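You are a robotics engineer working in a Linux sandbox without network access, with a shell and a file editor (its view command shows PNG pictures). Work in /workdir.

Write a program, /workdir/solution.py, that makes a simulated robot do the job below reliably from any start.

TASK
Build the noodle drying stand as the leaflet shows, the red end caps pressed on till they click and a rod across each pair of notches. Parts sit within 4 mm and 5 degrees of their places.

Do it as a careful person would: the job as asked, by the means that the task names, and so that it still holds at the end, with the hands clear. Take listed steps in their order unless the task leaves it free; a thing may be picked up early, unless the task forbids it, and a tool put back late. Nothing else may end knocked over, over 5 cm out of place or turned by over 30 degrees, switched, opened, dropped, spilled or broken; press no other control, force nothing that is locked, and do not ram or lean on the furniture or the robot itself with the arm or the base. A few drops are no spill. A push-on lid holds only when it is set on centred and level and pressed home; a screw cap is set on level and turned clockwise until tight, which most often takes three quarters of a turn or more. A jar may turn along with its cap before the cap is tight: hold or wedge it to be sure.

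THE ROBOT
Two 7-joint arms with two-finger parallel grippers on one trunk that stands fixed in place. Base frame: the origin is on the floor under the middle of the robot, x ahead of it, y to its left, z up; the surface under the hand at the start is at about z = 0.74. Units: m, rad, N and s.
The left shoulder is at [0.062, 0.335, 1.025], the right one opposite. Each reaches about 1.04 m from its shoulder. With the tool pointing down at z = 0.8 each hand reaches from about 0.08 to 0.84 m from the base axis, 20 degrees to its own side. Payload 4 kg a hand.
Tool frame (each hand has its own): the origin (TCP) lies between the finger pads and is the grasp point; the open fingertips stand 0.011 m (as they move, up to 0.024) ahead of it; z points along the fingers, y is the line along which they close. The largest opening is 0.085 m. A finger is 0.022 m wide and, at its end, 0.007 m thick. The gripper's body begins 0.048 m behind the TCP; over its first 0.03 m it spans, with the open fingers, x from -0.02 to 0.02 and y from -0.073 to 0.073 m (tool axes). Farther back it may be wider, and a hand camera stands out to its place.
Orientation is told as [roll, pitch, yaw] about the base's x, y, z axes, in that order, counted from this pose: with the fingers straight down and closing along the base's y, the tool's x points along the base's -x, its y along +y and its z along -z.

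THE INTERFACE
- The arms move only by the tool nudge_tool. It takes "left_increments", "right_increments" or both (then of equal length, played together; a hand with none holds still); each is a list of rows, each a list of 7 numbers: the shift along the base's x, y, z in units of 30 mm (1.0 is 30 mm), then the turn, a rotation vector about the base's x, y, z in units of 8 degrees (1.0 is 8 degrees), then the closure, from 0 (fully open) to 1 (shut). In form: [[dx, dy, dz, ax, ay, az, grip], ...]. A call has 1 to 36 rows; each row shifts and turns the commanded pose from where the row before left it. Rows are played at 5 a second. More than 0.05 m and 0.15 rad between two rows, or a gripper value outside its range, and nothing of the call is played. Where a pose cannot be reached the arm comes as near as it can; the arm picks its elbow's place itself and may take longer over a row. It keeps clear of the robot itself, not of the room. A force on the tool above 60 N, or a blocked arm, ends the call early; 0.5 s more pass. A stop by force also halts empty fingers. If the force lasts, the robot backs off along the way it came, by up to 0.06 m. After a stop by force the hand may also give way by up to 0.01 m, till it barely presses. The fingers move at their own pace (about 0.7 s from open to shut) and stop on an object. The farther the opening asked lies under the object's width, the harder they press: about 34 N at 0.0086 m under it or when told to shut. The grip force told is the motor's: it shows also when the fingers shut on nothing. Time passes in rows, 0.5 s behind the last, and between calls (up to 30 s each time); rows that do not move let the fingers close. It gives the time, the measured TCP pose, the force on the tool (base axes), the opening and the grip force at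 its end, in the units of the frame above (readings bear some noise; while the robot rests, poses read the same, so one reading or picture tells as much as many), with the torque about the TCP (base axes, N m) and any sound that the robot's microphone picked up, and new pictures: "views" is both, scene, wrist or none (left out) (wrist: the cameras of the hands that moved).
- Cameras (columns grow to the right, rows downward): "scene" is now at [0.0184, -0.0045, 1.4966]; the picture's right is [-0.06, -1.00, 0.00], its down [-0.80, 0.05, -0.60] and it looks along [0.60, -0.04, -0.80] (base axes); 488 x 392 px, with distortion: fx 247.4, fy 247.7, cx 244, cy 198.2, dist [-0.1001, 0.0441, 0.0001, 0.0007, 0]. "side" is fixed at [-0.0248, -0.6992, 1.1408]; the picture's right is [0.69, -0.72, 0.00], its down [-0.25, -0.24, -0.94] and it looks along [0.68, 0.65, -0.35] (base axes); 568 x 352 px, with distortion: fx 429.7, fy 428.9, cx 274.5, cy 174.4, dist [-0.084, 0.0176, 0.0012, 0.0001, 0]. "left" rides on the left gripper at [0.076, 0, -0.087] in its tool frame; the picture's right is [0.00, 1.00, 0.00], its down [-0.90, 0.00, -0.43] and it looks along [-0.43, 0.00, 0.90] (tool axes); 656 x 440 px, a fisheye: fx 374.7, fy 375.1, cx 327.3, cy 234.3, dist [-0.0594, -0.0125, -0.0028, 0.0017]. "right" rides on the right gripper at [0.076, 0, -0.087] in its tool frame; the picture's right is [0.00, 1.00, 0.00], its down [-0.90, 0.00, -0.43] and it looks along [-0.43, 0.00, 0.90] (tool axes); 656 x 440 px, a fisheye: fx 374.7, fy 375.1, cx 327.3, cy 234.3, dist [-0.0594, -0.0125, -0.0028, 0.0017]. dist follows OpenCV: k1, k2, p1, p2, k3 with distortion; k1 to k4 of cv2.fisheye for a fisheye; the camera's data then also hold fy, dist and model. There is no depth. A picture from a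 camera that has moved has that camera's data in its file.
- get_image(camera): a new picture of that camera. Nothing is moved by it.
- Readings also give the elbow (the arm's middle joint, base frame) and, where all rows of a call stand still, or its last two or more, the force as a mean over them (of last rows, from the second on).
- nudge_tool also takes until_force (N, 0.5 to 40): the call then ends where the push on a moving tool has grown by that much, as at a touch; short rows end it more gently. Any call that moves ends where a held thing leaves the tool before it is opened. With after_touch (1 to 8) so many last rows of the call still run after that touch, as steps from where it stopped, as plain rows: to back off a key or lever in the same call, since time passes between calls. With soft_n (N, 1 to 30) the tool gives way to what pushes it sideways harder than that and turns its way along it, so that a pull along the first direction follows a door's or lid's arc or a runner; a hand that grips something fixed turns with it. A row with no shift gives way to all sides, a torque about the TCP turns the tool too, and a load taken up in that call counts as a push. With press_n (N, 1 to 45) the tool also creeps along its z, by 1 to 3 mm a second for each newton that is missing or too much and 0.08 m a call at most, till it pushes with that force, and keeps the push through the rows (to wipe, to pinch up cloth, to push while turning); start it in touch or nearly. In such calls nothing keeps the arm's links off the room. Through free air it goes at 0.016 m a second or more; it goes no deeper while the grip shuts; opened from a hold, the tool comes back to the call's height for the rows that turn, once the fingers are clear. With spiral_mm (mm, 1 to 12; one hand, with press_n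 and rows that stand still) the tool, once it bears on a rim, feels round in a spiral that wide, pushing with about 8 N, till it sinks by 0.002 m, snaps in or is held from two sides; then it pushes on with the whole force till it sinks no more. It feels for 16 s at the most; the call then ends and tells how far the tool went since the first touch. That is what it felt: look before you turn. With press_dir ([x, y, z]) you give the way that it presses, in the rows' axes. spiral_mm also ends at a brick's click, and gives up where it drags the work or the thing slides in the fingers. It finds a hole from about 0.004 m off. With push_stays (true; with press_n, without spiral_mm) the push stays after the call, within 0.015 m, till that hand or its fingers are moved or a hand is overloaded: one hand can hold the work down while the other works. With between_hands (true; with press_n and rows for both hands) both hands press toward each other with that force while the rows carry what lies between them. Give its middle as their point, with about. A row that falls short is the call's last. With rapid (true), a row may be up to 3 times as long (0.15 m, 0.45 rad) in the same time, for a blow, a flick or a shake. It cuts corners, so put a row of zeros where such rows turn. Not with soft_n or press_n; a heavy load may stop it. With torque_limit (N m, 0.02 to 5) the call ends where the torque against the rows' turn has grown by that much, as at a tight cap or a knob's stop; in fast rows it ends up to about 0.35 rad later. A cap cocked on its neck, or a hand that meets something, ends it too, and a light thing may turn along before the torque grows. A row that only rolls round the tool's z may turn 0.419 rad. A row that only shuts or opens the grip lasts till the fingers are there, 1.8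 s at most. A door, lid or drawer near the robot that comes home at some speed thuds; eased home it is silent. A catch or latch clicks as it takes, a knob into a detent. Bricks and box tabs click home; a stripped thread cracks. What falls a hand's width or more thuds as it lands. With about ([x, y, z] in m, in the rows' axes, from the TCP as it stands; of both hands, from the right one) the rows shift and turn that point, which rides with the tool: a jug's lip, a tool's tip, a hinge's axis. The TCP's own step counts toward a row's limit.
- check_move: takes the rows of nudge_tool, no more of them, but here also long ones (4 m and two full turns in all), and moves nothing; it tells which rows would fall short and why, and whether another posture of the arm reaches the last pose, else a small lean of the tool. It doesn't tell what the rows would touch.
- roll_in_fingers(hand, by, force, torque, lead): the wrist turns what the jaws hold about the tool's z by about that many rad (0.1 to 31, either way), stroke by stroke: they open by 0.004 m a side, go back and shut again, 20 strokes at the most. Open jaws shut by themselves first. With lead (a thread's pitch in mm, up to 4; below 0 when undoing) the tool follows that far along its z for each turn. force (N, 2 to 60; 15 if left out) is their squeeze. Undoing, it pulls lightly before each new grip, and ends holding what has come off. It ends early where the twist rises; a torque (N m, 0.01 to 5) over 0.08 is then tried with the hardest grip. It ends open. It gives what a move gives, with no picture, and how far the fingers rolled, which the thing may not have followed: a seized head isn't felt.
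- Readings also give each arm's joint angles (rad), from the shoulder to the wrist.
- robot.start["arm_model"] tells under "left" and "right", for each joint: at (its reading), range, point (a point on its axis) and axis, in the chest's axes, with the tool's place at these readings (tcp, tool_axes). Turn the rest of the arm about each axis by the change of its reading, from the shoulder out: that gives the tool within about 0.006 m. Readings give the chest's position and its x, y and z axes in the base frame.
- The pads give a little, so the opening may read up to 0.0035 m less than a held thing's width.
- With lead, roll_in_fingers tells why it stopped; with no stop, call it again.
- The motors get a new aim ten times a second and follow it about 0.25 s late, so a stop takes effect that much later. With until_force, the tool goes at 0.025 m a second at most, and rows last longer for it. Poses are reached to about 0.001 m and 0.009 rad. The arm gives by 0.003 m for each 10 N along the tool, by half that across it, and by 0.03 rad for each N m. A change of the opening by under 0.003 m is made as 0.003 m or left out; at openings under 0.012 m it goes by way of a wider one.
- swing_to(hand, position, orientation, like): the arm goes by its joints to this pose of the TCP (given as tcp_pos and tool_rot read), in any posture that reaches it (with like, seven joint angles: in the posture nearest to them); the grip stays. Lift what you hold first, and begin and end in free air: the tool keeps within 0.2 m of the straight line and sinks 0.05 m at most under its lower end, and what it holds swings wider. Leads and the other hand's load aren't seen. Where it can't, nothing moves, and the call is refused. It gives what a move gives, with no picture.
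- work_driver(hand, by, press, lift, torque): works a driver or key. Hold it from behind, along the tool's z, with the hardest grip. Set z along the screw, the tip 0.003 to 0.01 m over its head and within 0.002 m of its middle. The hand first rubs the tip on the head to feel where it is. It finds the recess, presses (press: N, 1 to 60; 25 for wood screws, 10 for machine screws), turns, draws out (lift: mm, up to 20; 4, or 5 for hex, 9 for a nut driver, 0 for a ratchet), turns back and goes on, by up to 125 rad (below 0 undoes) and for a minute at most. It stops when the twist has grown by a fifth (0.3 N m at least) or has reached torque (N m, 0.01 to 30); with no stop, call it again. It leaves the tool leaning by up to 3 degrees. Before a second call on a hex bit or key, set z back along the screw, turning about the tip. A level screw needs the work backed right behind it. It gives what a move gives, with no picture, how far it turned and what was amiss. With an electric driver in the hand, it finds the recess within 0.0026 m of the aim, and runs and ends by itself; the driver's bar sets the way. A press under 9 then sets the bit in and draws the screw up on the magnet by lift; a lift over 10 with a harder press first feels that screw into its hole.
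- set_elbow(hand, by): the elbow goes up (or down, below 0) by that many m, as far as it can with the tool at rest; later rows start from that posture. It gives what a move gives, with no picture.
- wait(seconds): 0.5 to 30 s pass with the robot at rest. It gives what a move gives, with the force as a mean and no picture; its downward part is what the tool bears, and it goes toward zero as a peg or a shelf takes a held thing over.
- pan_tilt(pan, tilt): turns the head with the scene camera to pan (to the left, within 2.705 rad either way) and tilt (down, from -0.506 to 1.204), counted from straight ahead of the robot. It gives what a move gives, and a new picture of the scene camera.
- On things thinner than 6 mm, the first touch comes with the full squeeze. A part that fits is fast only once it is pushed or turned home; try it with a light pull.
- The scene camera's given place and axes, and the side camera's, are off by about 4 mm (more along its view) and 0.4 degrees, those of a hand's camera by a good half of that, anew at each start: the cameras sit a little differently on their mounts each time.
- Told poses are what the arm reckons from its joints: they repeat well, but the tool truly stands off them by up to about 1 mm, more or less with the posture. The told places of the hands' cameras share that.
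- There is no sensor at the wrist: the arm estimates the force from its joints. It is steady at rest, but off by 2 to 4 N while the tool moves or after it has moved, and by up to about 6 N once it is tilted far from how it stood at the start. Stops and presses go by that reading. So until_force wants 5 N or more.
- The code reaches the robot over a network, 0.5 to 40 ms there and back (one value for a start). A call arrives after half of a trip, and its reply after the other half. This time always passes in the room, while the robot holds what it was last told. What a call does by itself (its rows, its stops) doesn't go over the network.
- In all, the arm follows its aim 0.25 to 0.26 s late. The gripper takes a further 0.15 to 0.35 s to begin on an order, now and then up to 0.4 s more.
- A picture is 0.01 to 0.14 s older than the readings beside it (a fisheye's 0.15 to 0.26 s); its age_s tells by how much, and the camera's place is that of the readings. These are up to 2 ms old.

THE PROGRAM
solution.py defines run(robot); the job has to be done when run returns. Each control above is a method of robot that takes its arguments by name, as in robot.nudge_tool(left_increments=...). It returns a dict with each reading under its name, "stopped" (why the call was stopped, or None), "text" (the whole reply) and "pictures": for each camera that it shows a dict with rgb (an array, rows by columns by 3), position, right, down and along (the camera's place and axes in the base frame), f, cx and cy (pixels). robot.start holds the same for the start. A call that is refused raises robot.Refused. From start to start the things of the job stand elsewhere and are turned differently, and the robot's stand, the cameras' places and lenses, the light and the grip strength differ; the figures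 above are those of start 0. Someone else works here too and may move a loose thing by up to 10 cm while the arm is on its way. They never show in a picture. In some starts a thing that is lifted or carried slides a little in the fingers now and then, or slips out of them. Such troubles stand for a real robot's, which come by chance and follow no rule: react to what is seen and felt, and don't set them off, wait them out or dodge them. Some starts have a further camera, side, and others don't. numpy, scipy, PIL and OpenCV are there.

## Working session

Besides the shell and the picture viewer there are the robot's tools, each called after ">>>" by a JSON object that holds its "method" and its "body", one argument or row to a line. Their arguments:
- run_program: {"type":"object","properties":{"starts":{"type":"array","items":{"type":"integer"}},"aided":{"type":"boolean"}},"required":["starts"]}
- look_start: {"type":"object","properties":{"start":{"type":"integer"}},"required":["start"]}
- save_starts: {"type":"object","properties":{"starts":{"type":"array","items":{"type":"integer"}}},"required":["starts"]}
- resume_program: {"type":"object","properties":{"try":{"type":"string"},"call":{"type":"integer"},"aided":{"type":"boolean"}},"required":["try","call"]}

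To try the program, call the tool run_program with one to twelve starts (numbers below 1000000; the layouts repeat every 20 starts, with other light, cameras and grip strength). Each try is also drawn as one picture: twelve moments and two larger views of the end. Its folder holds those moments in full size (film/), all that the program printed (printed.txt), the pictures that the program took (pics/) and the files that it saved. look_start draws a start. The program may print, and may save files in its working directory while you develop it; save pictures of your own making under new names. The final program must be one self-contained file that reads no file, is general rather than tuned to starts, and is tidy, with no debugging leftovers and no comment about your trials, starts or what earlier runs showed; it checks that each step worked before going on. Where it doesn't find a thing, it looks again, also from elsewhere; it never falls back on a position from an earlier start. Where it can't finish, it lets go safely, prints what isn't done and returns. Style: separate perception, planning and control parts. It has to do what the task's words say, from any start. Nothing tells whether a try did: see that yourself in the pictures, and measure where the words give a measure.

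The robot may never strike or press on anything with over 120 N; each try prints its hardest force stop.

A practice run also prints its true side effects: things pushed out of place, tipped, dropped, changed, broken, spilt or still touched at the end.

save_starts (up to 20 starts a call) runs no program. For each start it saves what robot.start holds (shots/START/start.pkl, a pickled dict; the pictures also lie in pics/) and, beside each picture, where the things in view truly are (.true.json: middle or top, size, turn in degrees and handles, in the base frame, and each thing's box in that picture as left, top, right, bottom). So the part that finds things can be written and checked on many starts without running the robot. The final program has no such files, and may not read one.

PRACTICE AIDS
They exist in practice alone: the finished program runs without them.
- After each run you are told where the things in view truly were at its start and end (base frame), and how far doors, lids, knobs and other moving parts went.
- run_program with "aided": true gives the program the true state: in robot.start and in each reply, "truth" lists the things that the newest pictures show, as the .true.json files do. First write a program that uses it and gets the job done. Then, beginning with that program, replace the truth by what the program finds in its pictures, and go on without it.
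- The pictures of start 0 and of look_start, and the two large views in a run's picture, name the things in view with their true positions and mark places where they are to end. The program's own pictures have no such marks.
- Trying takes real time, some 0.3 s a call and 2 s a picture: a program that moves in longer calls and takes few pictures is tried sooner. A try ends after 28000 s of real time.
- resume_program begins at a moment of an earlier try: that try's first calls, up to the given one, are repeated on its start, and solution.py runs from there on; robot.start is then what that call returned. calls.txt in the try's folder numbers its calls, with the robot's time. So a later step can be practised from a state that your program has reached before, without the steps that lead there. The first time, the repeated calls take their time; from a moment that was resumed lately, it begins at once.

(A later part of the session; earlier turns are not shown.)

```bash
cd /workdir && ls && wc -l src/*.py && cat mk.sh && cat src/5_job.py
```

```text
__pycache__
c1.py
camlib.py
d1.py
d2.py
d3.py
d4.py
d5.py
d6.py
d7.py
e1.py
e2.py
ed.py
exp1.py
exp2.py
exp3.py
exp4.py
exp5.py
exp6.py
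exp7.py
final.py
ik_test.py
jl.py
lg.sh
lib0.py
m1.py
m2.py
m3.py
m4.py
mk.sh
p0.py
p2.py
p3.py
p4.py
p5.py
p6.py
par.sh
pics
pt.py
runs
shots
show.py
solution.py
src
start0
t1.py
t10.py
t11.py
t12.py
t13.py
t14.py
t15.py
t16.py
t2.py
t3.py
t4.py
t5.py
t6.py
t7.py
t8.py
t9.py
tmp
tools_util.py
up.py
v1.py
v10.py
v2.py
v3.py
v4.py
v5.py
v6.py
v7.py
v8.py
v9.py
   289 src/1_geometry.py
   926 src/2_perception.py
   490 src/3_planning.py
   140 src/4_control.py
   493 src/5_job.py
    85 src/dev.py
    71 src/probe_ctl.py
    25 src/x_drop.py
     1 src/x_short.py
  2520 total
#!/bin/bash
# mk.sh: final program;  mk.sh dev [extra]: with the logging wrapper
cd /workdir; cat src/[1-5]_*.py > final.py; cp final.py solution.py
[ -n "$1" ] && cat src/dev.py $2 >> solution.py
python -m py_compile solution.py; wc -l final.py


# =============================================================================
# The job: fill the seats in the leaflet's order, and look anew after any mishap
# =============================================================================

MOST_MISHAPS, MOST_TRIES = 24, 8        # in all, and over one seat
MOST_LOWERINGS = 4
PRESSES, DRAG_FORCE = (15, 28, 45), 7
COST_STEPS = (1.5, 4, 8, 14, 30)       # easy ways are sought first
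PASSING, DETOUR = 1.5, 3                # the costs of handing a part over, and of laying it anew
POST_ASIDE = 0.03
MOST_SLIDE = (0.02, 0.3)                # a load that has shifted or turned by more is laid down and grasped anew
APPROACH = ((STANDOFF, 0.008), (0.03, 0.004))       # looks before a grasp: how far off, and the shift they put up with

# Views for the left hand, mirrored for the right: (target from the base's middle, lean, yaw, distance).
BASE_VIEWS = [
    ((0, 0), (0, 0), 1.6, 0.40), ((0, 0), (0, -0.5), 1.6, 0.34), ((0, 0), (-0.5, -0.1), 2.4, 0.32),
    ((0, 0), (0, -0.1), 3.1, 0.30), ((0, 0), (0.3, -0.2), 3.6, 0.34),
]
SURVEY_VIEWS = [
    ((0, 0.04), (0, -0.2), 4.7, 0.37), ((0, 0.26), (0, -0.2), 4.7, 0.37), ((-0.15, 0), (0, 0), 3.1, 0.37),
    ((-0.08, 0.27), (0, 0), 3.1, 0.37), ((0.05, 0.28), (-0.2, -0.1), 1.6, 0.37),
]
SEARCH_VIEWS = [
    ((0, 0), (0, -0.7), 3.1, 0.35), ((0, 0.05), (-0.5, 0), 4.7, 0.33), ((-0.15, 0.2), (0, 0), 1.6, 0.35),
    ((0.2, 0.3), (0, -0.3), 1.6, 0.38), ((0.2, 0.3), (0, -0.3), 0.5, 0.38), ((0, 0.45), (0, 0), 1.6, 0.38),
    ((-0.1, 0.45), (0, 0), 3.1, 0.38),
]


class Impasse(Exception):
    """The job cannot be taken any further."""


class Job:
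    def __init__(self, robot):
        self.robot = robot
        self.arms = [Arm(robot, hand) for hand in ("left", "right")]
        self.bench = None
        self.origin = None          # the held part as it lay
        self.detours = 0            # how often parts have been laid anew since a seat was last filled
        self.keep_high = True       # while it is not known what stands where
        self.clicked = set()
        self.shunned = []           # grasps that were tried and came to nothing
        self.bumps = []             # where the fingertips met something unseen

    # ---- getting about ----

    def other(self, arm):
        return self.arms[arm is self.arms[0]]

    def space(self, but=None, more=()):
        if self.keep_high:
            return Space([*(self.bench.bodies() if self.bench else ()), *more], NOMINAL_TABLE + POST_LENGTH)
        return Space([*self.bench.bodies(but), *more], self.bench.table, np.vstack([self.bench.clutter, *self.bumps]))

    def travel(self, arm, goal, alone=True):
        """Take a hand to the goal; if it is to be alone there, the other hand goes home first."""
        other = self.other(arm)
        if alone and other.away:
            self.park(other)
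        way = route(arm.posture, goal, self.space(more=other.bodies()), arm.opening, arm.load)
        if way is None:
            raise Mishap("no free way was found")
        arm.away = True
        arm.move(way)

    def park(self, arm):
        self.travel(arm, arm.home, alone=False)
        if arm.twisted and not arm.load:
            arm.unwind()
        arm.away = False

    # ---- looking ----

    def take_views(self, arm, stations):
        views, base = [], self.bench.stand.pose
        for (x, y), (roll, pitch), yaw, distance in stations:
            stops = viewpoints(base.p + (x, arm.side * y, 0), (arm.side * roll, pitch), arm.side * yaw, distance)
            _, stop = easiest(arm.posture, stops, self.space(), FULL_OPENING, 8)
            if stop:
                self.travel(arm, stop.tool)
                arm.grip(FULL_OPENING)
                views.append(arm.look())
        return views

    def find_bench(self):
        """Find the base roughly, and the leaflet, with the head's camera."""
        for arm in self.arms:
            self.park(arm)
        for pan, tilt in ((0, 0.95), (0.4, 0.95), (-0.4, 0.95), (0, 0.65)):
            view = View(self.robot.pan_tilt(pan=pan, tilt=tilt)["pictures"]["scene"])
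            fit = fit_body(Body("base", find_base(view)), [view], (), LYING_FLAT + [0, 0, 0.01, 0, 0, 0])
            if fit.sides > 0.6:
                self.bench = Bench(Pose([*fit.pose.p[:2], NOMINAL_TABLE + BASE_SIZE[2] / 2], fit.pose.R))
                view.materials = materials(view.rgb, table_colour([view], fit.pose))
                self.bench.leaflet = find_leaflet([view], fit.pose)
                return
        raise Impasse("the base was not found")

    def learn_camera(self, arm):
        """Find how the hand's camera sits and sees colours, from views of the base. Gives the survey's views."""
        close = self.take_views(arm, BASE_VIEWS)
        wide = self.take_views(arm, SURVEY_VIEWS)
        for view in close:
            rough = fit_body(Body("base", find_base(view)), [view], (), LYING_FLAT, reaches=WIDE_REACHES)
            result = calibrate(close + wide, rough.pose) if rough.sides > 0.7 else None
            if result:
                arm.mount, base = result
                arm.table_colour = table_colour(close + wide, base)
                self.bench.stand, self.bench.table = Body("base", base), base.p[2] - BASE_SIZE[2] / 2
                return [arm.develop(view) for view in wide]
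        raise Mishap(f"the {arm.hand} hand's camera did not make out the base")

    def take_stock(self, thorough=False):
        """Look over the whole bench, and from more places if asked to or if a part is not to be seen."""
        self.keep_high = True
        if self.bench is None:
            self.find_bench()
        views = []
        arms = sorted(self.arms, key=lambda arm: not arm.away)
        for arm in arms:
            views += self.learn_camera(arm) if arm.table_colour is None else self.take_views(arm, SURVEY_VIEWS)
        for arm in reversed(arms):
            if not thorough and self.bench.survey(views):
                break
            views += self.take_views(arm, SEARCH_VIEWS)
        else:
            self.bench.survey(views)
        if self.bench.area is None:
            self.bench.note_layout()
        self.clicked &= set(self.bench.stand.filled)
        self.keep_high = False

    def look_again_for_stand(self, arm):
        """The stand is not where it was: find it from higher up."""
        arm.shift(0.1 * UP)
        views = [arm.look()]
        for idle in self.arms if not self.bench.refit_stand(views, search=True) else ():
            if idle is not arm:
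                if not self.bench.refit_stand(self.take_views(idle, SURVEY_VIEWS), search=True):
                    raise Mishap("the stand was lost from sight")

    # ---- fetching ----

    def choose(self, parts, carry, bound):
        """The easiest arm, part and grasp. carry(arm, part, posture, load, bound) tells the cost of what follows."""
        pairs = list(itertools.product(self.arms, parts if bound > 0 else ()))
        pairs.sort(key=lambda pair: np.linalg.norm(pair[1].pose.p - pair[0].home.p))
        choice = None
        for arm, part in pairs:
            change = 0.7 * (not arm.away) + 6 * max(-arm.side * part.pose.p[1] - 0.05, 0)
            cost, stop = plan_fetch(arm.posture, part, self.space(part), self.bench.floor_under(part),
                                    self.shunned, bound - change, functools.partial(carry, arm, part))
            if stop:
                bound, choice = cost + change - 0.3, (arm, part, stop)
        return choice

    def carry_to(self, goals_for):
        """The costing, for choose, of carrying a part to one of its goals."""
        goals_for, space = functools.lru_cache(None)(goals_for), functools.lru_cache(None)(self.space)
        return lambda _, part, posture, load, bound: plan_release(posture, load, goals_for(part), space(part), bound)[0]

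    def grasp(self, arm, part, stop, holder=None):
        """Close in on the part by sight and shut the fingers on it. Gives the part as it was seen."""
        kind, others = part.kind, self.bench.bodies(part) + (holder.bodies()[:1] if holder else [])
        arm.grip(OPENING[kind])
        self.travel(arm, stop.entry, alone=not holder)
        seen, grasp = part, stop.tool
        for distance, tolerance in APPROACH:
            near = distance * unit(stop.way_out)
            arm.way_back = [stop.way_out - near]
            if np.linalg.norm(arm.way_back[0]) > 0.001:
                arm.go(grasp.shifted(near))
            fit = fit_body(seen, [arm.look()], solids_of(others), *(HELD_OUT, stop.tool.R) if holder else ())
            if not fit.good or misfit(fit.body, seen)[0] > tolerance:
                self.bench.phantoms.append(part)
                raise Mishap(f"a {kind} is not where it was")
            seen, grasp = fit.body, fit.pose @ part.pose.inverse() @ stop.tool
        self.shunned.append(stop.tool)
        arm.way_back = [stop.way_out]
        if arm.feel(grasp) > 0.003:
            self.bumps.append(arm.tool.map(fingertips(arm.opening, fingertip(arm.opening) + 0.003)))
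            raise Mishap(f"the fingers met something on their way to a {kind}")
        arm.grip(0.0)
        if not -0.0045 < arm.width - THICKNESS[kind] < 0.003:
            arm.grip(OPENING[kind])
            raise Mishap(f"the fingers did not close on a {kind}")
        arm.load, arm.sure_of_load = in_hand(seen, arm.tool), True
        return seen

    def pick(self, arm, part, stop):
        """Grasp a part and lift it free."""
        self.origin = self.grasp(arm, part, stop)
        self.bench.loose.remove(part)
        width = arm.width
        if arm.feel(arm.tool.shifted(first_lift(part)), LIFT_FORCE) > 0.006 or arm.width < width - 0.003:
            arm.let_go(stop.way_out)
            raise Mishap(f"a {part.kind} does not come up with the hand")
        arm.way_back = [stop.way_out * (0.3 if stop.way_out[2] > 0.99 * STANDOFF and is_upright(part) else 1)]
        arm.back_out()
        self.shunned.pop()

    def hand_over(self, giver, handover):
        """Pass the held part to the other hand, which takes it as it has to sit. Gives that hand's arm."""
        taker = self.other(giver)
        offer, take = handover.plan(giver.posture, giver.side, giver.load)
        if offer is None:
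            raise Mishap(f"a {giver.load.kind} cannot be passed on as it is held")
        self.travel(giver, offer.tool)
        self.grasp(taker, giver.load.at(offer.tool @ giver.load.pose), take, giver)
        taker.way_back = []
        giver.let_go(offer.way_out)
        return taker

    def set_down(self, arm, goals):
        """Lay the held part down at one of the goals."""
        _, stop = plan_release(arm.posture, arm.load, goals, self.space())
        if stop is None:
            raise Mishap(f"no place was found to lay a {arm.load.kind} down")
        self.travel(arm, stop.tool.shifted(FIRST_HOVER * UP))
        arm.way_back = [FIRST_HOVER * UP]
        arm.feel(stop.tool.shifted(-0.001 * UP))
        arm.let_go(stop.way_out)

    def ease_down(self, arm):
        """Lay down a part that may hang askew: lower it till it touches, and swing it level about that end."""
        kind = arm.load.kind
        arc = plan_easing(arm.posture, arm.load, self.resting_places(self.origin), self.space())
        if not arc:
            raise Mishap(f"no place was found to lay a {kind} down")
        spot = Pose((*arc[0].p[:2], arc[-1].p[2]), arc[0].R)
        self.travel(arm, spot.shifted((LENGTH[kind] + HOVER) * UP))
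        arm.way_back = [LENGTH[kind] * UP]
        height = arm.feel(spot)
        if height > HOVER:
            scale = height / (arc[0].p[2] - spot.p[2])
            way = [arm.tool.shifted((pose.p - arc[0].p) * np.minimum(scale, (1, 1, scale))) for pose in arc]
            arm.play(way, until_force=LIFT_FORCE)
        arm.let_go(STANDOFF * UP)

    def resting_places(self, part):
        return resting_places(part, self.space(part), self.bench.area)

    def lay_anew(self, parts, bound):
        """Lay one of the parts down where it can be grasped better. Tells whether that was tried."""
        choice = self.choose(parts, self.carry_to(self.resting_places), bound)
        if choice:
            goals = self.resting_places(choice[1])
            self.pick(*choice)
            self.set_down(choice[0], goals)
        return bool(choice)

    def plan_touch(self, stops, space, opening):
        """The arm and the stop with which one of the stops is reached most easily."""
        plans = [(*easiest(arm.posture, stops, space, opening), arm) for arm in self.arms]
        _, stop, arm = min(plans, key=lambda plan: plan[0] + 2 * (not plan[2].away))
        return arm, stop

    def drag(self, part):
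        """Slide a part under the fingertips to where there is room to grasp it. Tells whether that was tried."""
        space, opening = self.space(part), STRADDLE[part.kind]
        holds = [stop for stop in straddles(part) if space.crowding(stop.tool, stop.shifts(), opening) < np.inf]
        for shift in ways_to_room(part, space, self.bench.floor_under(part), self.bench.area)[:8] if holds else ():
            stops = [stop for stop in holds
                     if space.crowding(stop.tool, [shift / 2, shift, *shift + stop.shifts()], opening) < np.inf]
            arm, stop = self.plan_touch(stops, space, opening)
            if stop:
                arm.grip(opening)
                self.travel(arm, stop.entry)
                arm.way_back = [0.008 * UP, stop.way_out]
                arm.go(stop.tool.shifted(0.008 * UP))
                arm.feel(stop.tool.shifted(-0.004 * UP))
                arm.press(DRAG_FORCE, shift)
                arm.back_out()
                return True
        return False

    # ---- placing ----

    def goals(self, seats, present=None):
        """(cost, pose) of the ways to fill one of the seats; any but the first costs a little."""
        return [(float(seat != seats[0]), pose)
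                for seat in seats for pose in alike(self.bench.stand.seated(seat), present)]

    def plan_seating(self, arm, seats, staying=False):
        """The seat and the stop for the held part; if it is staying, the hand should not turn without need."""
        goals = self.goals(seats, arm.tool @ arm.load.pose if staying else None)
        _, stop = plan_release(arm.posture, arm.load, goals, self.space(), staying=staying)
        if stop is None:
            raise Mishap(f"the {arm.load.kind} cannot be brought to its seat as it is held")
        place = (stop.tool @ arm.load.pose).p
        return min(seats, key=lambda seat: np.linalg.norm(self.bench.stand.seated(seat).pose.p - place)), stop

    def look_at_load(self, arm):
        """Note how the load sits in the fingers and where the stand is. Tells whether the stand was seen there."""
        view = arm.look()
        held = fit_load(arm.load, view)
        load, clear = held.body.at(view.tool.inverse() @ held.pose), held.sides > 0.45 and held.ends > 0.3
        if not clear or (misfit(load, arm.load) > MOST_SLIDE).any():
            arm.load, arm.sure_of_load = load if clear else dangling(load.kind), False
            self.bench.refit_stand([view], search=True)
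            raise Mishap(f"a {load.kind} has shifted in the fingers")
        if held.sides > 0.6:
            arm.load = load
        return self.bench.refit_stand([view], held.body.solids())

    def line_up(self, arm, seat, stop):
        """Bring the part down to just over its seat, as both are seen. Gives the stop for seating it.

        A post is held a little aside, so that its foot and its hole are seen apart.
        """
        mouth = SINKING[seat[0]] * UP
        aside = POST_ASIDE * unit(self.bench.stand.pose.p - self.bench.stand.seated(seat).pose.p) * (1, 1, 0)
        if seat[0] == "post" and self.space().crowding(stop.tool.shifted(mouth + aside + HOVER * UP), [], arm.width) < 1:
            mouth = mouth + aside
        for gap in [FIRST_HOVER] + 5 * [HOVER]:
            hover = stop.tool.shifted(mouth + gap * UP)
            if np.linalg.norm((hover.p - arm.tool.p) * (1, 1, 0.5)) < 0.04 and pose_gaps(arm.tool, hover)[1] < 0.2:
                arm.go(hover)
            else:
                self.travel(arm, hover)
            seen = self.look_at_load(arm)
            if not seen:
                self.look_again_for_stand(arm)
            _, stop = self.plan_seating(arm, [seat], seen)
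            if seen and (pose_gaps(hover, stop.tool.shifted(mouth + HOVER * UP)) < (0.005, 0.04)).all():
                return stop
        raise Mishap(f"the {seat[0]} could not be lined up with its seat")

    def lower(self, arm, stop):
        """Lower the part till it touches, and tell whether it has sunk into its seat."""
        kind = arm.load.kind
        has_foot = kind in ("post", "cap")
        foot = arm.load.pose.map(-LENGTH[kind] / 2 * UP * has_foot)

        def to_go():
            return stop.tool.map(foot) - arm.tool.map(foot)

        def has_sunk():
            return -to_go()[2] < np.clip(0.4 * SINKING[kind], 0.004, 0.01)

        arm.go(stop.tool.shifted((SINKING[kind] + 0.006) * UP))
        arm.way_back = [(SINKING[kind] + HOVER) * UP]
        start, end = arm.tool.shifted(to_go() * (1, 1, 0)), arm.tool.shifted(to_go() - 0.002 * UP)
        arm.play([start] + sweep(start, end, stride=FEELING_STRIDE), until_force=TOUCH_FORCE)
        if has_foot and not has_sunk():
            arm.seek_hole()
        return has_sunk()

    def place(self, arm, seats):
        """Put the held part into one of the seats."""
        kind = arm.load.kind
        seat, stop = self.plan_seating(arm, seats)
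        arm.clicked = False
        for _ in range(MOST_LOWERINGS):
            stop = self.line_up(arm, seat, stop)
            if self.lower(arm, stop):
                break
            arm.way_back = []
            arm.go(stop.tool.shifted((SINKING[kind] + HOVER) * UP))
        else:
            raise Mishap(f"a {kind} does not go into its seat")
        self.bench.stand, self.detours, self.bumps = self.bench.stand.including(seat), 0, []
        arm.let_go(stop.way_out)
        if arm.clicked and kind == "cap":
            self.clicked.add(seat)
        view = arm.look()
        self.bench.refit_stand([view])
        if not self.bench.check_seat(seat, [view]):
            raise Mishap(f"a {kind} is not seen to sit right")

    def press_home(self, seat):
        """Press a cap with the shut fingertips till it clicks."""
        top = self.bench.stand.seated(seat).pose.p + (CAP_LENGTH / 2 + 0.006) * UP
        leans = [np.zeros(3)] + [0.25 * heading(spin) for spin in SPINS[::3]]
        axes = [tool_axes(lean, spin) for lean in leans for spin in SPINS[::2]]
        stops = [Stop(Pose(top - fingertip(0) * R[:, 2], R), way_out=0.015 * UP) for R in axes]
        arm, stop = self.plan_touch(stops, self.space(), 0.0)
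        if stop is None:
            raise Impasse("a cap cannot be reached for pressing")
        arm.grip(0.0)
        self.travel(arm, stop.entry)
        arm.go(stop.tool)
        arm.clicked, arm.way_back = False, [0.03 * UP]
        arm.feel(stop.tool.shifted(-0.008 * UP))
        for force in PRESSES:
            if not arm.clicked:
                arm.press(force)
        arm.back_out()
        if not arm.clicked:
            raise Mishap("a cap did not click")
        self.clicked.add(seat)

    # ---- the whole ----

    def open_seats(self):
        filled = self.bench.stand.filled if self.bench else ()
        return [seat for seat in ORDER if seat not in filled or seat[0] == "cap" and seat not in self.clicked]

    def fill(self, seat):
        """Take the next step for this seat or a like one, by the easiest way that the parts allow."""
        if seat in self.bench.stand.filled:
            return self.press_home(seat)
        for arm in self.arms:
            if arm.away and arm.twisted:
                self.park(arm)
        kind = seat[0]
        seats = [seat for seat in ORDER if seat[0] == kind and seat not in self.bench.stand.filled]
        parts = [part for part in self.bench.loose if part.kind == kind]
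        goals = self.goals(seats)

        @functools.lru_cache(None)
        def handover(giver):
            return Handover(kind, self.other(giver).posture, goals, self.space())

        def pass_on(giver, _part, _posture, load, _bound):
            return np.inf if kind == "cap" else handover(giver).cost(load)

        for group, bound in itertools.product((list(filter(self.bench.is_in_the_way, parts)), parts), COST_STEPS):
            choice = self.choose(group, self.carry_to(lambda part: goals), bound)
            if choice:
                self.pick(*choice)
                return self.place(choice[0], seats)
            choice = self.choose(group, pass_on, bound - PASSING)
            if choice:
                self.pick(*choice)
                return self.place(self.hand_over(choice[0], handover(choice[0])), seats)
            spare = bound - DETOUR * (1 + self.detours)
            if (self.lay_anew(group, spare - 2 * DETOUR * (kind != "cap"))
                    or spare > DETOUR and any(map(self.drag, group))):
                self.detours += 1
                return self.take_stock()
        raise Mishap(f"no {kind} was found that can be grasped")

    def free_hands(self):
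        """Back the hands out, and have them lay down what they hold."""
        for arm in sorted(self.arms, key=lambda arm: bool(arm.load)):
            if arm.opening == 0 and not arm.load:
                arm.rest(1.5)
            arm.back_out()
            if arm.load:
                sure, arm.sure_of_load, self.keep_high = arm.sure_of_load, False, False
                if sure:
                    self.set_down(arm, [(-1, self.origin.pose)] + self.resting_places(self.origin))
                else:
                    self.ease_down(arm)

    def build(self):
        """Work till a look over the whole stand shows every seat filled."""
        setbacks = []
        for _ in range(MOST_MISHAPS):
            try:
                self.free_hands()
                self.take_stock(thorough=setbacks.count(self.open_seats()) % 3 == 2)
                if not self.open_seats():
                    return
                while self.open_seats():
                    self.fill(self.open_seats()[0])
            except Mishap as mishap:
                print(f"Looking again: {mishap}.")
                setbacks.append(self.open_seats())
                if setbacks.count(setbacks[-1]) > MOST_TRIES:
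                    break
        raise Impasse("too many things went wrong")

    def withdraw(self):
        """Leave with empty hands, well clear of the stand."""
        for attempt in range(5):
            try:
                for arm in self.arms:
                    if arm.load and attempt > 1:
                        arm.feel(arm.tool.shifted(-0.3 * UP))
                        arm.let_go(STANDOFF * UP)
                self.free_hands()
                self.keep_high = True
                for arm in self.arms:
                    self.park(arm)
                return
            except Mishap as mishap:
                print(f"On withdrawing: {mishap}.")


def run(robot):
    job = Job(robot)
    try:
        job.build()
    except Impasse as impasse:
        print(f"Giving up: {impasse}.")
    job.withdraw()
    undone = ", ".join(f"{kind} {number + 1}" for kind, number in job.open_seats())
    print(f"Not done: {undone}." if undone else "The stand is built.")
```

```bash
cd /workdir && cat src/4_control.py && cat src/dev.py && cat src/x_drop.py
```

```text
# =============================================================================
# Control: one arm with its fingers and its camera
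# =============================================================================

SHIFT_UNIT, TURN_UNIT, MOST_ROWS = 0.03, np.radians(8), 36
FEELING_STRIDE = (0.003, 0.02)
TOUCH_FORCE, SEEKING_FORCE, LIFT_FORCE = 7.0, 10.0, 25.0
PARKED_JOINTS = [-0.8, 0.55, -0.6, 1.3, 0.3, 1.4, 1.9]


class Mishap(Exception):
    """A step did not go as planned, so that things have to be looked at anew."""


class Arm:
    """Moves one hand, and keeps track of what it holds (load: a body in the tool's frame)."""

    def __init__(self, robot, hand):
        self.robot, self.hand, self.side = robot, hand, SIDE[hand]
        self.chain = Chain(robot.start, hand)
        self.reading = robot.start
        self.opening, self.load, self.clicked = FULL_OPENING, None, False
        self.away = False           # from its home
        self.sure_of_load = True    # whether the load is known to sit in the fingers as noted
        self.way_back = []          # shifts that lead the hand out from among the things
        self.mount, self.table_colour = np.zeros(6), None
        self.home = Pose((0.50, 0.53 * self.side, 1.10), tool_axes(np.zeros(3), self.side * np.pi / 2))

    @property
    def tool(self):
        axes = Rotation.from_euler("xyz", self.reading[self.hand + "_tool_rot"]).as_matrix() @ FINGERS_DOWN
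        return Pose(self.reading[self.hand + "_tcp_pos"], axes)

    @property
    def posture(self):
        return Posture(self.chain, self.tool, self.reading[self.hand + "_joint angles"])

    @property
    def width(self):
        return self.reading[self.hand + "_grip_width"]

    @property
    def twisted(self):
        """Whether the shoulder has wound itself up or flipped over."""
        joints = self.posture.joints
        return joints[1] < 0 or np.abs(joints[[0, 2, 4]]).max() > 2.2

    def bodies(self):
        """The hand and its load, as the other hand has to mind them."""
        bodies = [Body("hand", Pose()), self.load] if self.away else []
        return [body.at(self.tool @ body.pose) for body in bodies if body]

    def note(self, reading):
        self.reading = reading
        self.clicked |= any(line.startswith("heard") and ("snap" in line or "click" in line)
                            for line in reading["text"].splitlines())
        if self.load and self.width < 0.004:
            kind, self.load = self.load.kind, None
            raise Mishap(f"a {kind} slipped out of the fingers")

    def play(self, poses, **how):
        """Lead the tool through the poses. Tells whether it was stopped on the way."""
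        closure = float(np.clip(1 - self.opening / FULL_OPENING, 0, 1))
        steps = [pose_error(a, b) / np.repeat((SHIFT_UNIT, TURN_UNIT), 3) for a, b in zip([self.tool] + poses, poses)]
        rows = [[*map(float, step), closure] for step in steps]
        for i in range(0, len(rows), MOST_ROWS):
            self.note(self.robot.nudge_tool(**{self.hand + "_increments": rows[i:i + MOST_ROWS]}, **how))
            if self.reading["stopped"]:
                return True
        return False

    def move(self, poses):
        """Follow the poses through free air and come to rest at the last."""
        for _ in range(3):
            if self.play(poses + poses[-1:]):
                self.sure_of_load = False
                raise Mishap("the arm was stopped: " + self.reading["stopped"])
            if (pose_gaps(self.tool, poses[-1]) < (0.002, 0.02)).all():
                return
            poses = sweep(self.tool, poses[-1])
        if (pose_gaps(self.tool, poses[-1]) > (0.005, 0.05)).any():
            raise Mishap("the arm fell short of a pose")

    def go(self, goal):
        self.move(sweep(self.tool, goal))

    def shift(self, vector):
        self.go(self.tool.shifted(vector))

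    def feel(self, goal, force=TOUCH_FORCE):
        """Go slowly to the goal, but stop at a touch. Tells how far from it the tool ends."""
        self.play(sweep(self.tool, goal, stride=FEELING_STRIDE), until_force=force)
        return np.linalg.norm(goal.p - self.tool.p)

    def press(self, force, shift=np.zeros(3)):
        """Push down with a force, and meanwhile slide by the shift."""
        way = sweep(self.tool, self.tool.shifted(shift), stride=FEELING_STRIDE)
        self.play([self.tool] * 7 + way, press_n=force, press_dir=[0, 0, -1])

    def seek_hole(self):
        """Push down lightly and feel round in a small spiral till the load sinks."""
        self.play([self.tool] * 3, press_n=SEEKING_FORCE, press_dir=[0, 0, -1], spiral_mm=4)

    def grip(self, opening):
        if opening != self.opening:
            self.opening = opening
            self.play([self.tool] * 2)

    def back_out(self):
        while self.way_back:
            self.shift(self.way_back.pop(0))

    def let_go(self, way_out):
        opening, self.load, self.way_back = OPENING[self.load.kind], None, [way_out]
        self.grip(opening)
        self.back_out()

    def rest(self, seconds):
        self.note(self.robot.wait(seconds=seconds))

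    def unwind(self):
        """Bring the joints into their usual posture at the home pose."""
        angles = Rotation.from_matrix(self.home.R @ FINGERS_DOWN).as_euler("xyz")
        try:
            self.note(self.robot.swing_to(hand=self.hand, position=self.home.p.tolist(),
                                          orientation=angles.tolist(), like=PARKED_JOINTS))
        except self.robot.Refused:
            print(f"The {self.hand} arm keeps its posture.")

    def look(self):
        picture = self.robot.get_image(camera=self.hand)["pictures"][self.hand]
        return self.develop(View(picture, self.tool, self.width))

    def develop(self, view):
        """Give a view what is known of its camera."""
        if self.table_colour is not None:
            view.materials = materials(view.rgb, self.table_colour)
        return view.remount(self.mount)


# ======================= DEV WRAPPER (not part of the final program) =======================
import pickle, time, traceback, sys, io, contextlib
LOG, TXT = [], []
class D: truth = {}; t = 0; tag = ''; job = None; n = 0; calls = 0
KIND = {'noodle rod': 'rod', 'notched rail': 'rail', 'post': 'post', 'red end cap': 'cap', 'wooden base': 'base'}
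def say(*a): TXT.append('%6.1f c%d ' % (D.t, D.calls) + ' '.join(str(np.round(x, 3).tolist()) if isinstance(x, np.ndarray) else str(x) for x in a))
def mm(v): return np.round(np.asarray(v) * 1e3, 1).tolist()
def terr(b):
    c = [t for t in D.truth.get('now', []) if KIND.get(t['name']) == b.kind]
    if not c: return ''
    t = min(c, key=lambda t: np.linalg.norm(b.pose.p - t['centre']))
    return 'terr %s tilt %s' % (mm(b.pose.p - t['centre']), t['tilt'])
class Spy:
    def __init__(s, r): s.r = r; s.start = r.start; s.Refused = r.Refused
    def __getattr__(s, n):
        def f(**k):
            o = getattr(s.r, n)(**k); D.calls += 1; D.t = o.get('time_s', D.t)
            if o.get('truth'): D.truth['now'] = o['truth']
            x = [l[:150] for l in o['text'].split('\n') if l.startswith('heard') or 'out of reach' in l or 'fell short' in l]
            if n == 'nudge_tool':
                h = 'left' if 'left_increments' in k else 'right'
                if x or o['stopped'] or 'until_force' in k or 'press_n' in k: say('   ', h, len(k[h + '_increments']), o[h + '_tcp_pos'], 'F', o[h + '_force'], 'w', o[h + '_grip_width'], (o['stopped'] or '')[:70], x or '')
            elif n != 'get_image': say('   ', n, x or '')
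            if n in ('get_image', 'pan_tilt'): D.pic = dict(list(o['pictures'].values())[0])
            return o
        return f
def after(owner, name, post=None, pre=None):
    get = (lambda: owner[name]) if isinstance(owner, dict) else (lambda: getattr(owner, name))
    old = get()
    def new(*a, **k):
        if pre: pre(*a, **k)
        t = time.process_time(); r = old(*a, **k)
        if post: post(r, time.process_time() - t, *a, **k)
        return r
    owner.__setitem__(name, new) if isinstance(owner, dict) else setattr(owner, name, new)
def _look(v, dt, arm):
    d = D.pic; d['rgb'] = cv2.imencode('.jpg', d['rgb'], [1, 95])[1]; b = D.job.bench
    pk = lambda x: x and (x.kind, x.pose.p, x.pose.R, x.filled)
    v.idx = len(LOG)
    LOG.append(dict(t='pic', tag=D.tag, cam=arm.hand, pic=d, pose=(v.tool.p, v.tool.R), w=v.opening, truth=D.truth.get('now'), mount=arm.mount, colour=arm.table_colour,
                    load=pk(arm.load), bodies=[pk(x) for x in b.bodies()], table=b.table, q=arm.posture.joints, views=None))
    say('  look', v.idx, D.tag, arm.hand)
after(Arm, 'look', _look)
def tag(t):
    def f(*a, **k): D.tag = t
    return f
def tl(T): l, y = lean_and_yaw(T.R); return 'at %s lean %s yaw %.1f' % (np.round(T.p, 3).tolist(), np.round(l[:2], 2).tolist(), y)
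after(Job, 'take_views', pre=tag('survey'))
after(Job, 'pick', pre=lambda s, arm, part, stop: (tag('pick ' + part.kind)(), say('PICK', arm.hand, part.kind, part.pose.p, part.pose.axis, tl(stop.tool), 'out', stop.way_out, 'q', np.round(arm.posture.joints, 1))))
after(Job, 'choose', lambda r, dt, s, parts, carry, bound: r and say('  choose %.1fs' % dt, bound))
after(Job, 'line_up', lambda r, dt, s, arm, seat, stop: say('  lined up', tl(r.tool)), lambda s, arm, seat, stop: tag('hover %s%d' % seat)())
after(Job, 'lower', lambda r, dt, s, arm, stop: (say('  lower', r, 'off', mm(arm.tool.p - stop.tool.p)), tag('done')()))
after(Job, 'learn_camera', lambda r, dt, s, arm: say('CAM', mm(arm.mount), terr(s.bench.stand)))
after(Job, 'press_home', pre=lambda s, seat: say('PRESS', seat))
after(Job, 'hand_over', lambda r, dt, s, g, h: say('PASSED', g.hand, tl(g.tool), '->', tl(r.tool)), lambda s, g, h: (tag('pass')(), say('PASS', g.hand, mm(g.load.pose.p), g.load.pose.axis)))
after(Job, 'drag', lambda r, dt, *a: say('DRAGGED', r))
after(Job, 'ease_down', pre=lambda s, arm: say('EASE', mm(arm.load.pose.p), arm.load.pose.axis))
after(Job, 'set_down', pre=lambda s, arm, g: say('SETDOWN', len(g)))
def _load(f, dt, load, v):
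    if f is None: return say('  load UNCLEAR')
    p = v.tool.inverse() @ f.pose
    say('  load %.2f %.2f n%d' % (f.sides, f.ends, f.count), mm(p.p - load.pose.p), 'rot %.1f' % np.degrees(turn_vector(p.R @ load.pose.R.T)[1]), terr(f.body), '%.1fs' % dt)
after(globals(), 'fit_load', _load)
def _fit(f, dt, body, views, *a, **k):
    who = sys._getframe(2).f_code.co_name
    if who in ('grasp', 'check_seat', 'refit_stand') and (len(views) == 1 or f.sides > 0.5 or who == 'refit_stand'):
        say('  %s %s %.2f %.2f n%d' % (who, body.kind, f.sides, f.ends, f.count), mm(f.pose.p - body.pose.p), 'rot %.1f' % np.degrees(pose_gaps(f.pose, body.pose)[1]), terr(f.body) if len(views) == 1 else '')
after(globals(), 'fit_body', _fit)
def _survey(r, dt, b, views):
    say('SURVEY %.1fs' % dt, r, [v.idx for v in views], 'filled', len(b.stand.filled), 'lacking', [b.lacking(k) for k in SEATS], [(p.kind, np.round(p.pose.p, 3).tolist(), round(float(p.pose.axis[2]), 1)) for p in b.loose if p.kind == (D.job.open_seats() or [[0]])[0][0]])
after(Bench, 'survey', _survey)
after(Job, '__init__', lambda r, dt, s, robot: setattr(D, 'job', s))
_run = run
def run(robot):
    global print
    real = print; out = []
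    def print(*a): say('PRINT', *a); out.append(' '.join(a).replace('Looking again: ', ''))
    t = time.process_time()
    try: _run(Spy(robot))
    except Exception: TXT.append(traceback.format_exc()); out.append(traceback.format_exc()[-500:])
    finally:
        pickle.dump(LOG, open('log.pkl', 'wb')); open('full.txt', 'w').write('\n'.join(TXT))
    real(' | '.join(out)[-700:], 'cpu %.0f' % (time.process_time() - t), 'pics', len(LOG))

# ---- practice only: drop parts on the way ----
def drop_on_the_way(job, arm, seats, rng):
    seat, stop = job.plan_seating(arm, seats); kind = arm.load.kind
    way = route(arm.posture, stop.tool.shifted((SINKING[kind] + HOVER) * UP), job.space(), arm.opening, arm.load)
    k = int(rng.uniform(0, 1) * len(way)); wide = THICKNESS[kind] + 0.008
    if kind == 'rail':
        axis = (arm.tool @ arm.load.pose).axis; axis = axis * np.sign(axis[1])
        lean = Pose(arm.tool.p + 0.03 * UP, turn(-rng.uniform(0.7, 1.1) * axis) @ arm.tool.R)
        way = sweep(arm.tool, lean); way = way + way[-1:] * 3 + sweep(lean, lean.shifted(-0.06 * lean.axis + 0.02 * UP)); k = len(way) - 2; wide = 0.06
    poses = [arm.tool] + way + way[-1:] * 3
    rows = [[*map(float, pose_error(a, b) / np.repeat((SHIFT_UNIT, TURN_UNIT), 3)), 1.0 if i < k - 3 else 1 - wide / FULL_OPENING] for i, (a, b) in enumerate(zip(poses, poses[1:]))][:k + 3]
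    arm.load = None; arm.opening = wide
    for i in range(0, len(rows), 36): arm.reading = arm.robot.nudge_tool(**{arm.hand + '_increments': rows[i:i + 36]})
    say('DROP', kind, k, len(way), arm.tool.p); arm.rest(1.5); arm.shift(0.06 * UP)
_place = Job.place
def place(job, arm, seats):
    if not hasattr(job, 'rng'):
        job.rng = np.random.default_rng(int(abs(job.robot.start['left_tcp_pos'][2]) * 1e4))
        job.todo = {k: int(job.rng.integers(len(SEATS[k]))) + 1 for k in DROP}
    if job.todo.get(arm.load.kind) == len(seats):
        del job.todo[arm.load.kind]; drop_on_the_way(job, arm, seats, job.rng); raise Mishap('DROP ' + seats[0][0])
    return _place(job, arm, seats)
Job.place = place
DROP = ['post', 'rail', 'cap', 'rod']
```

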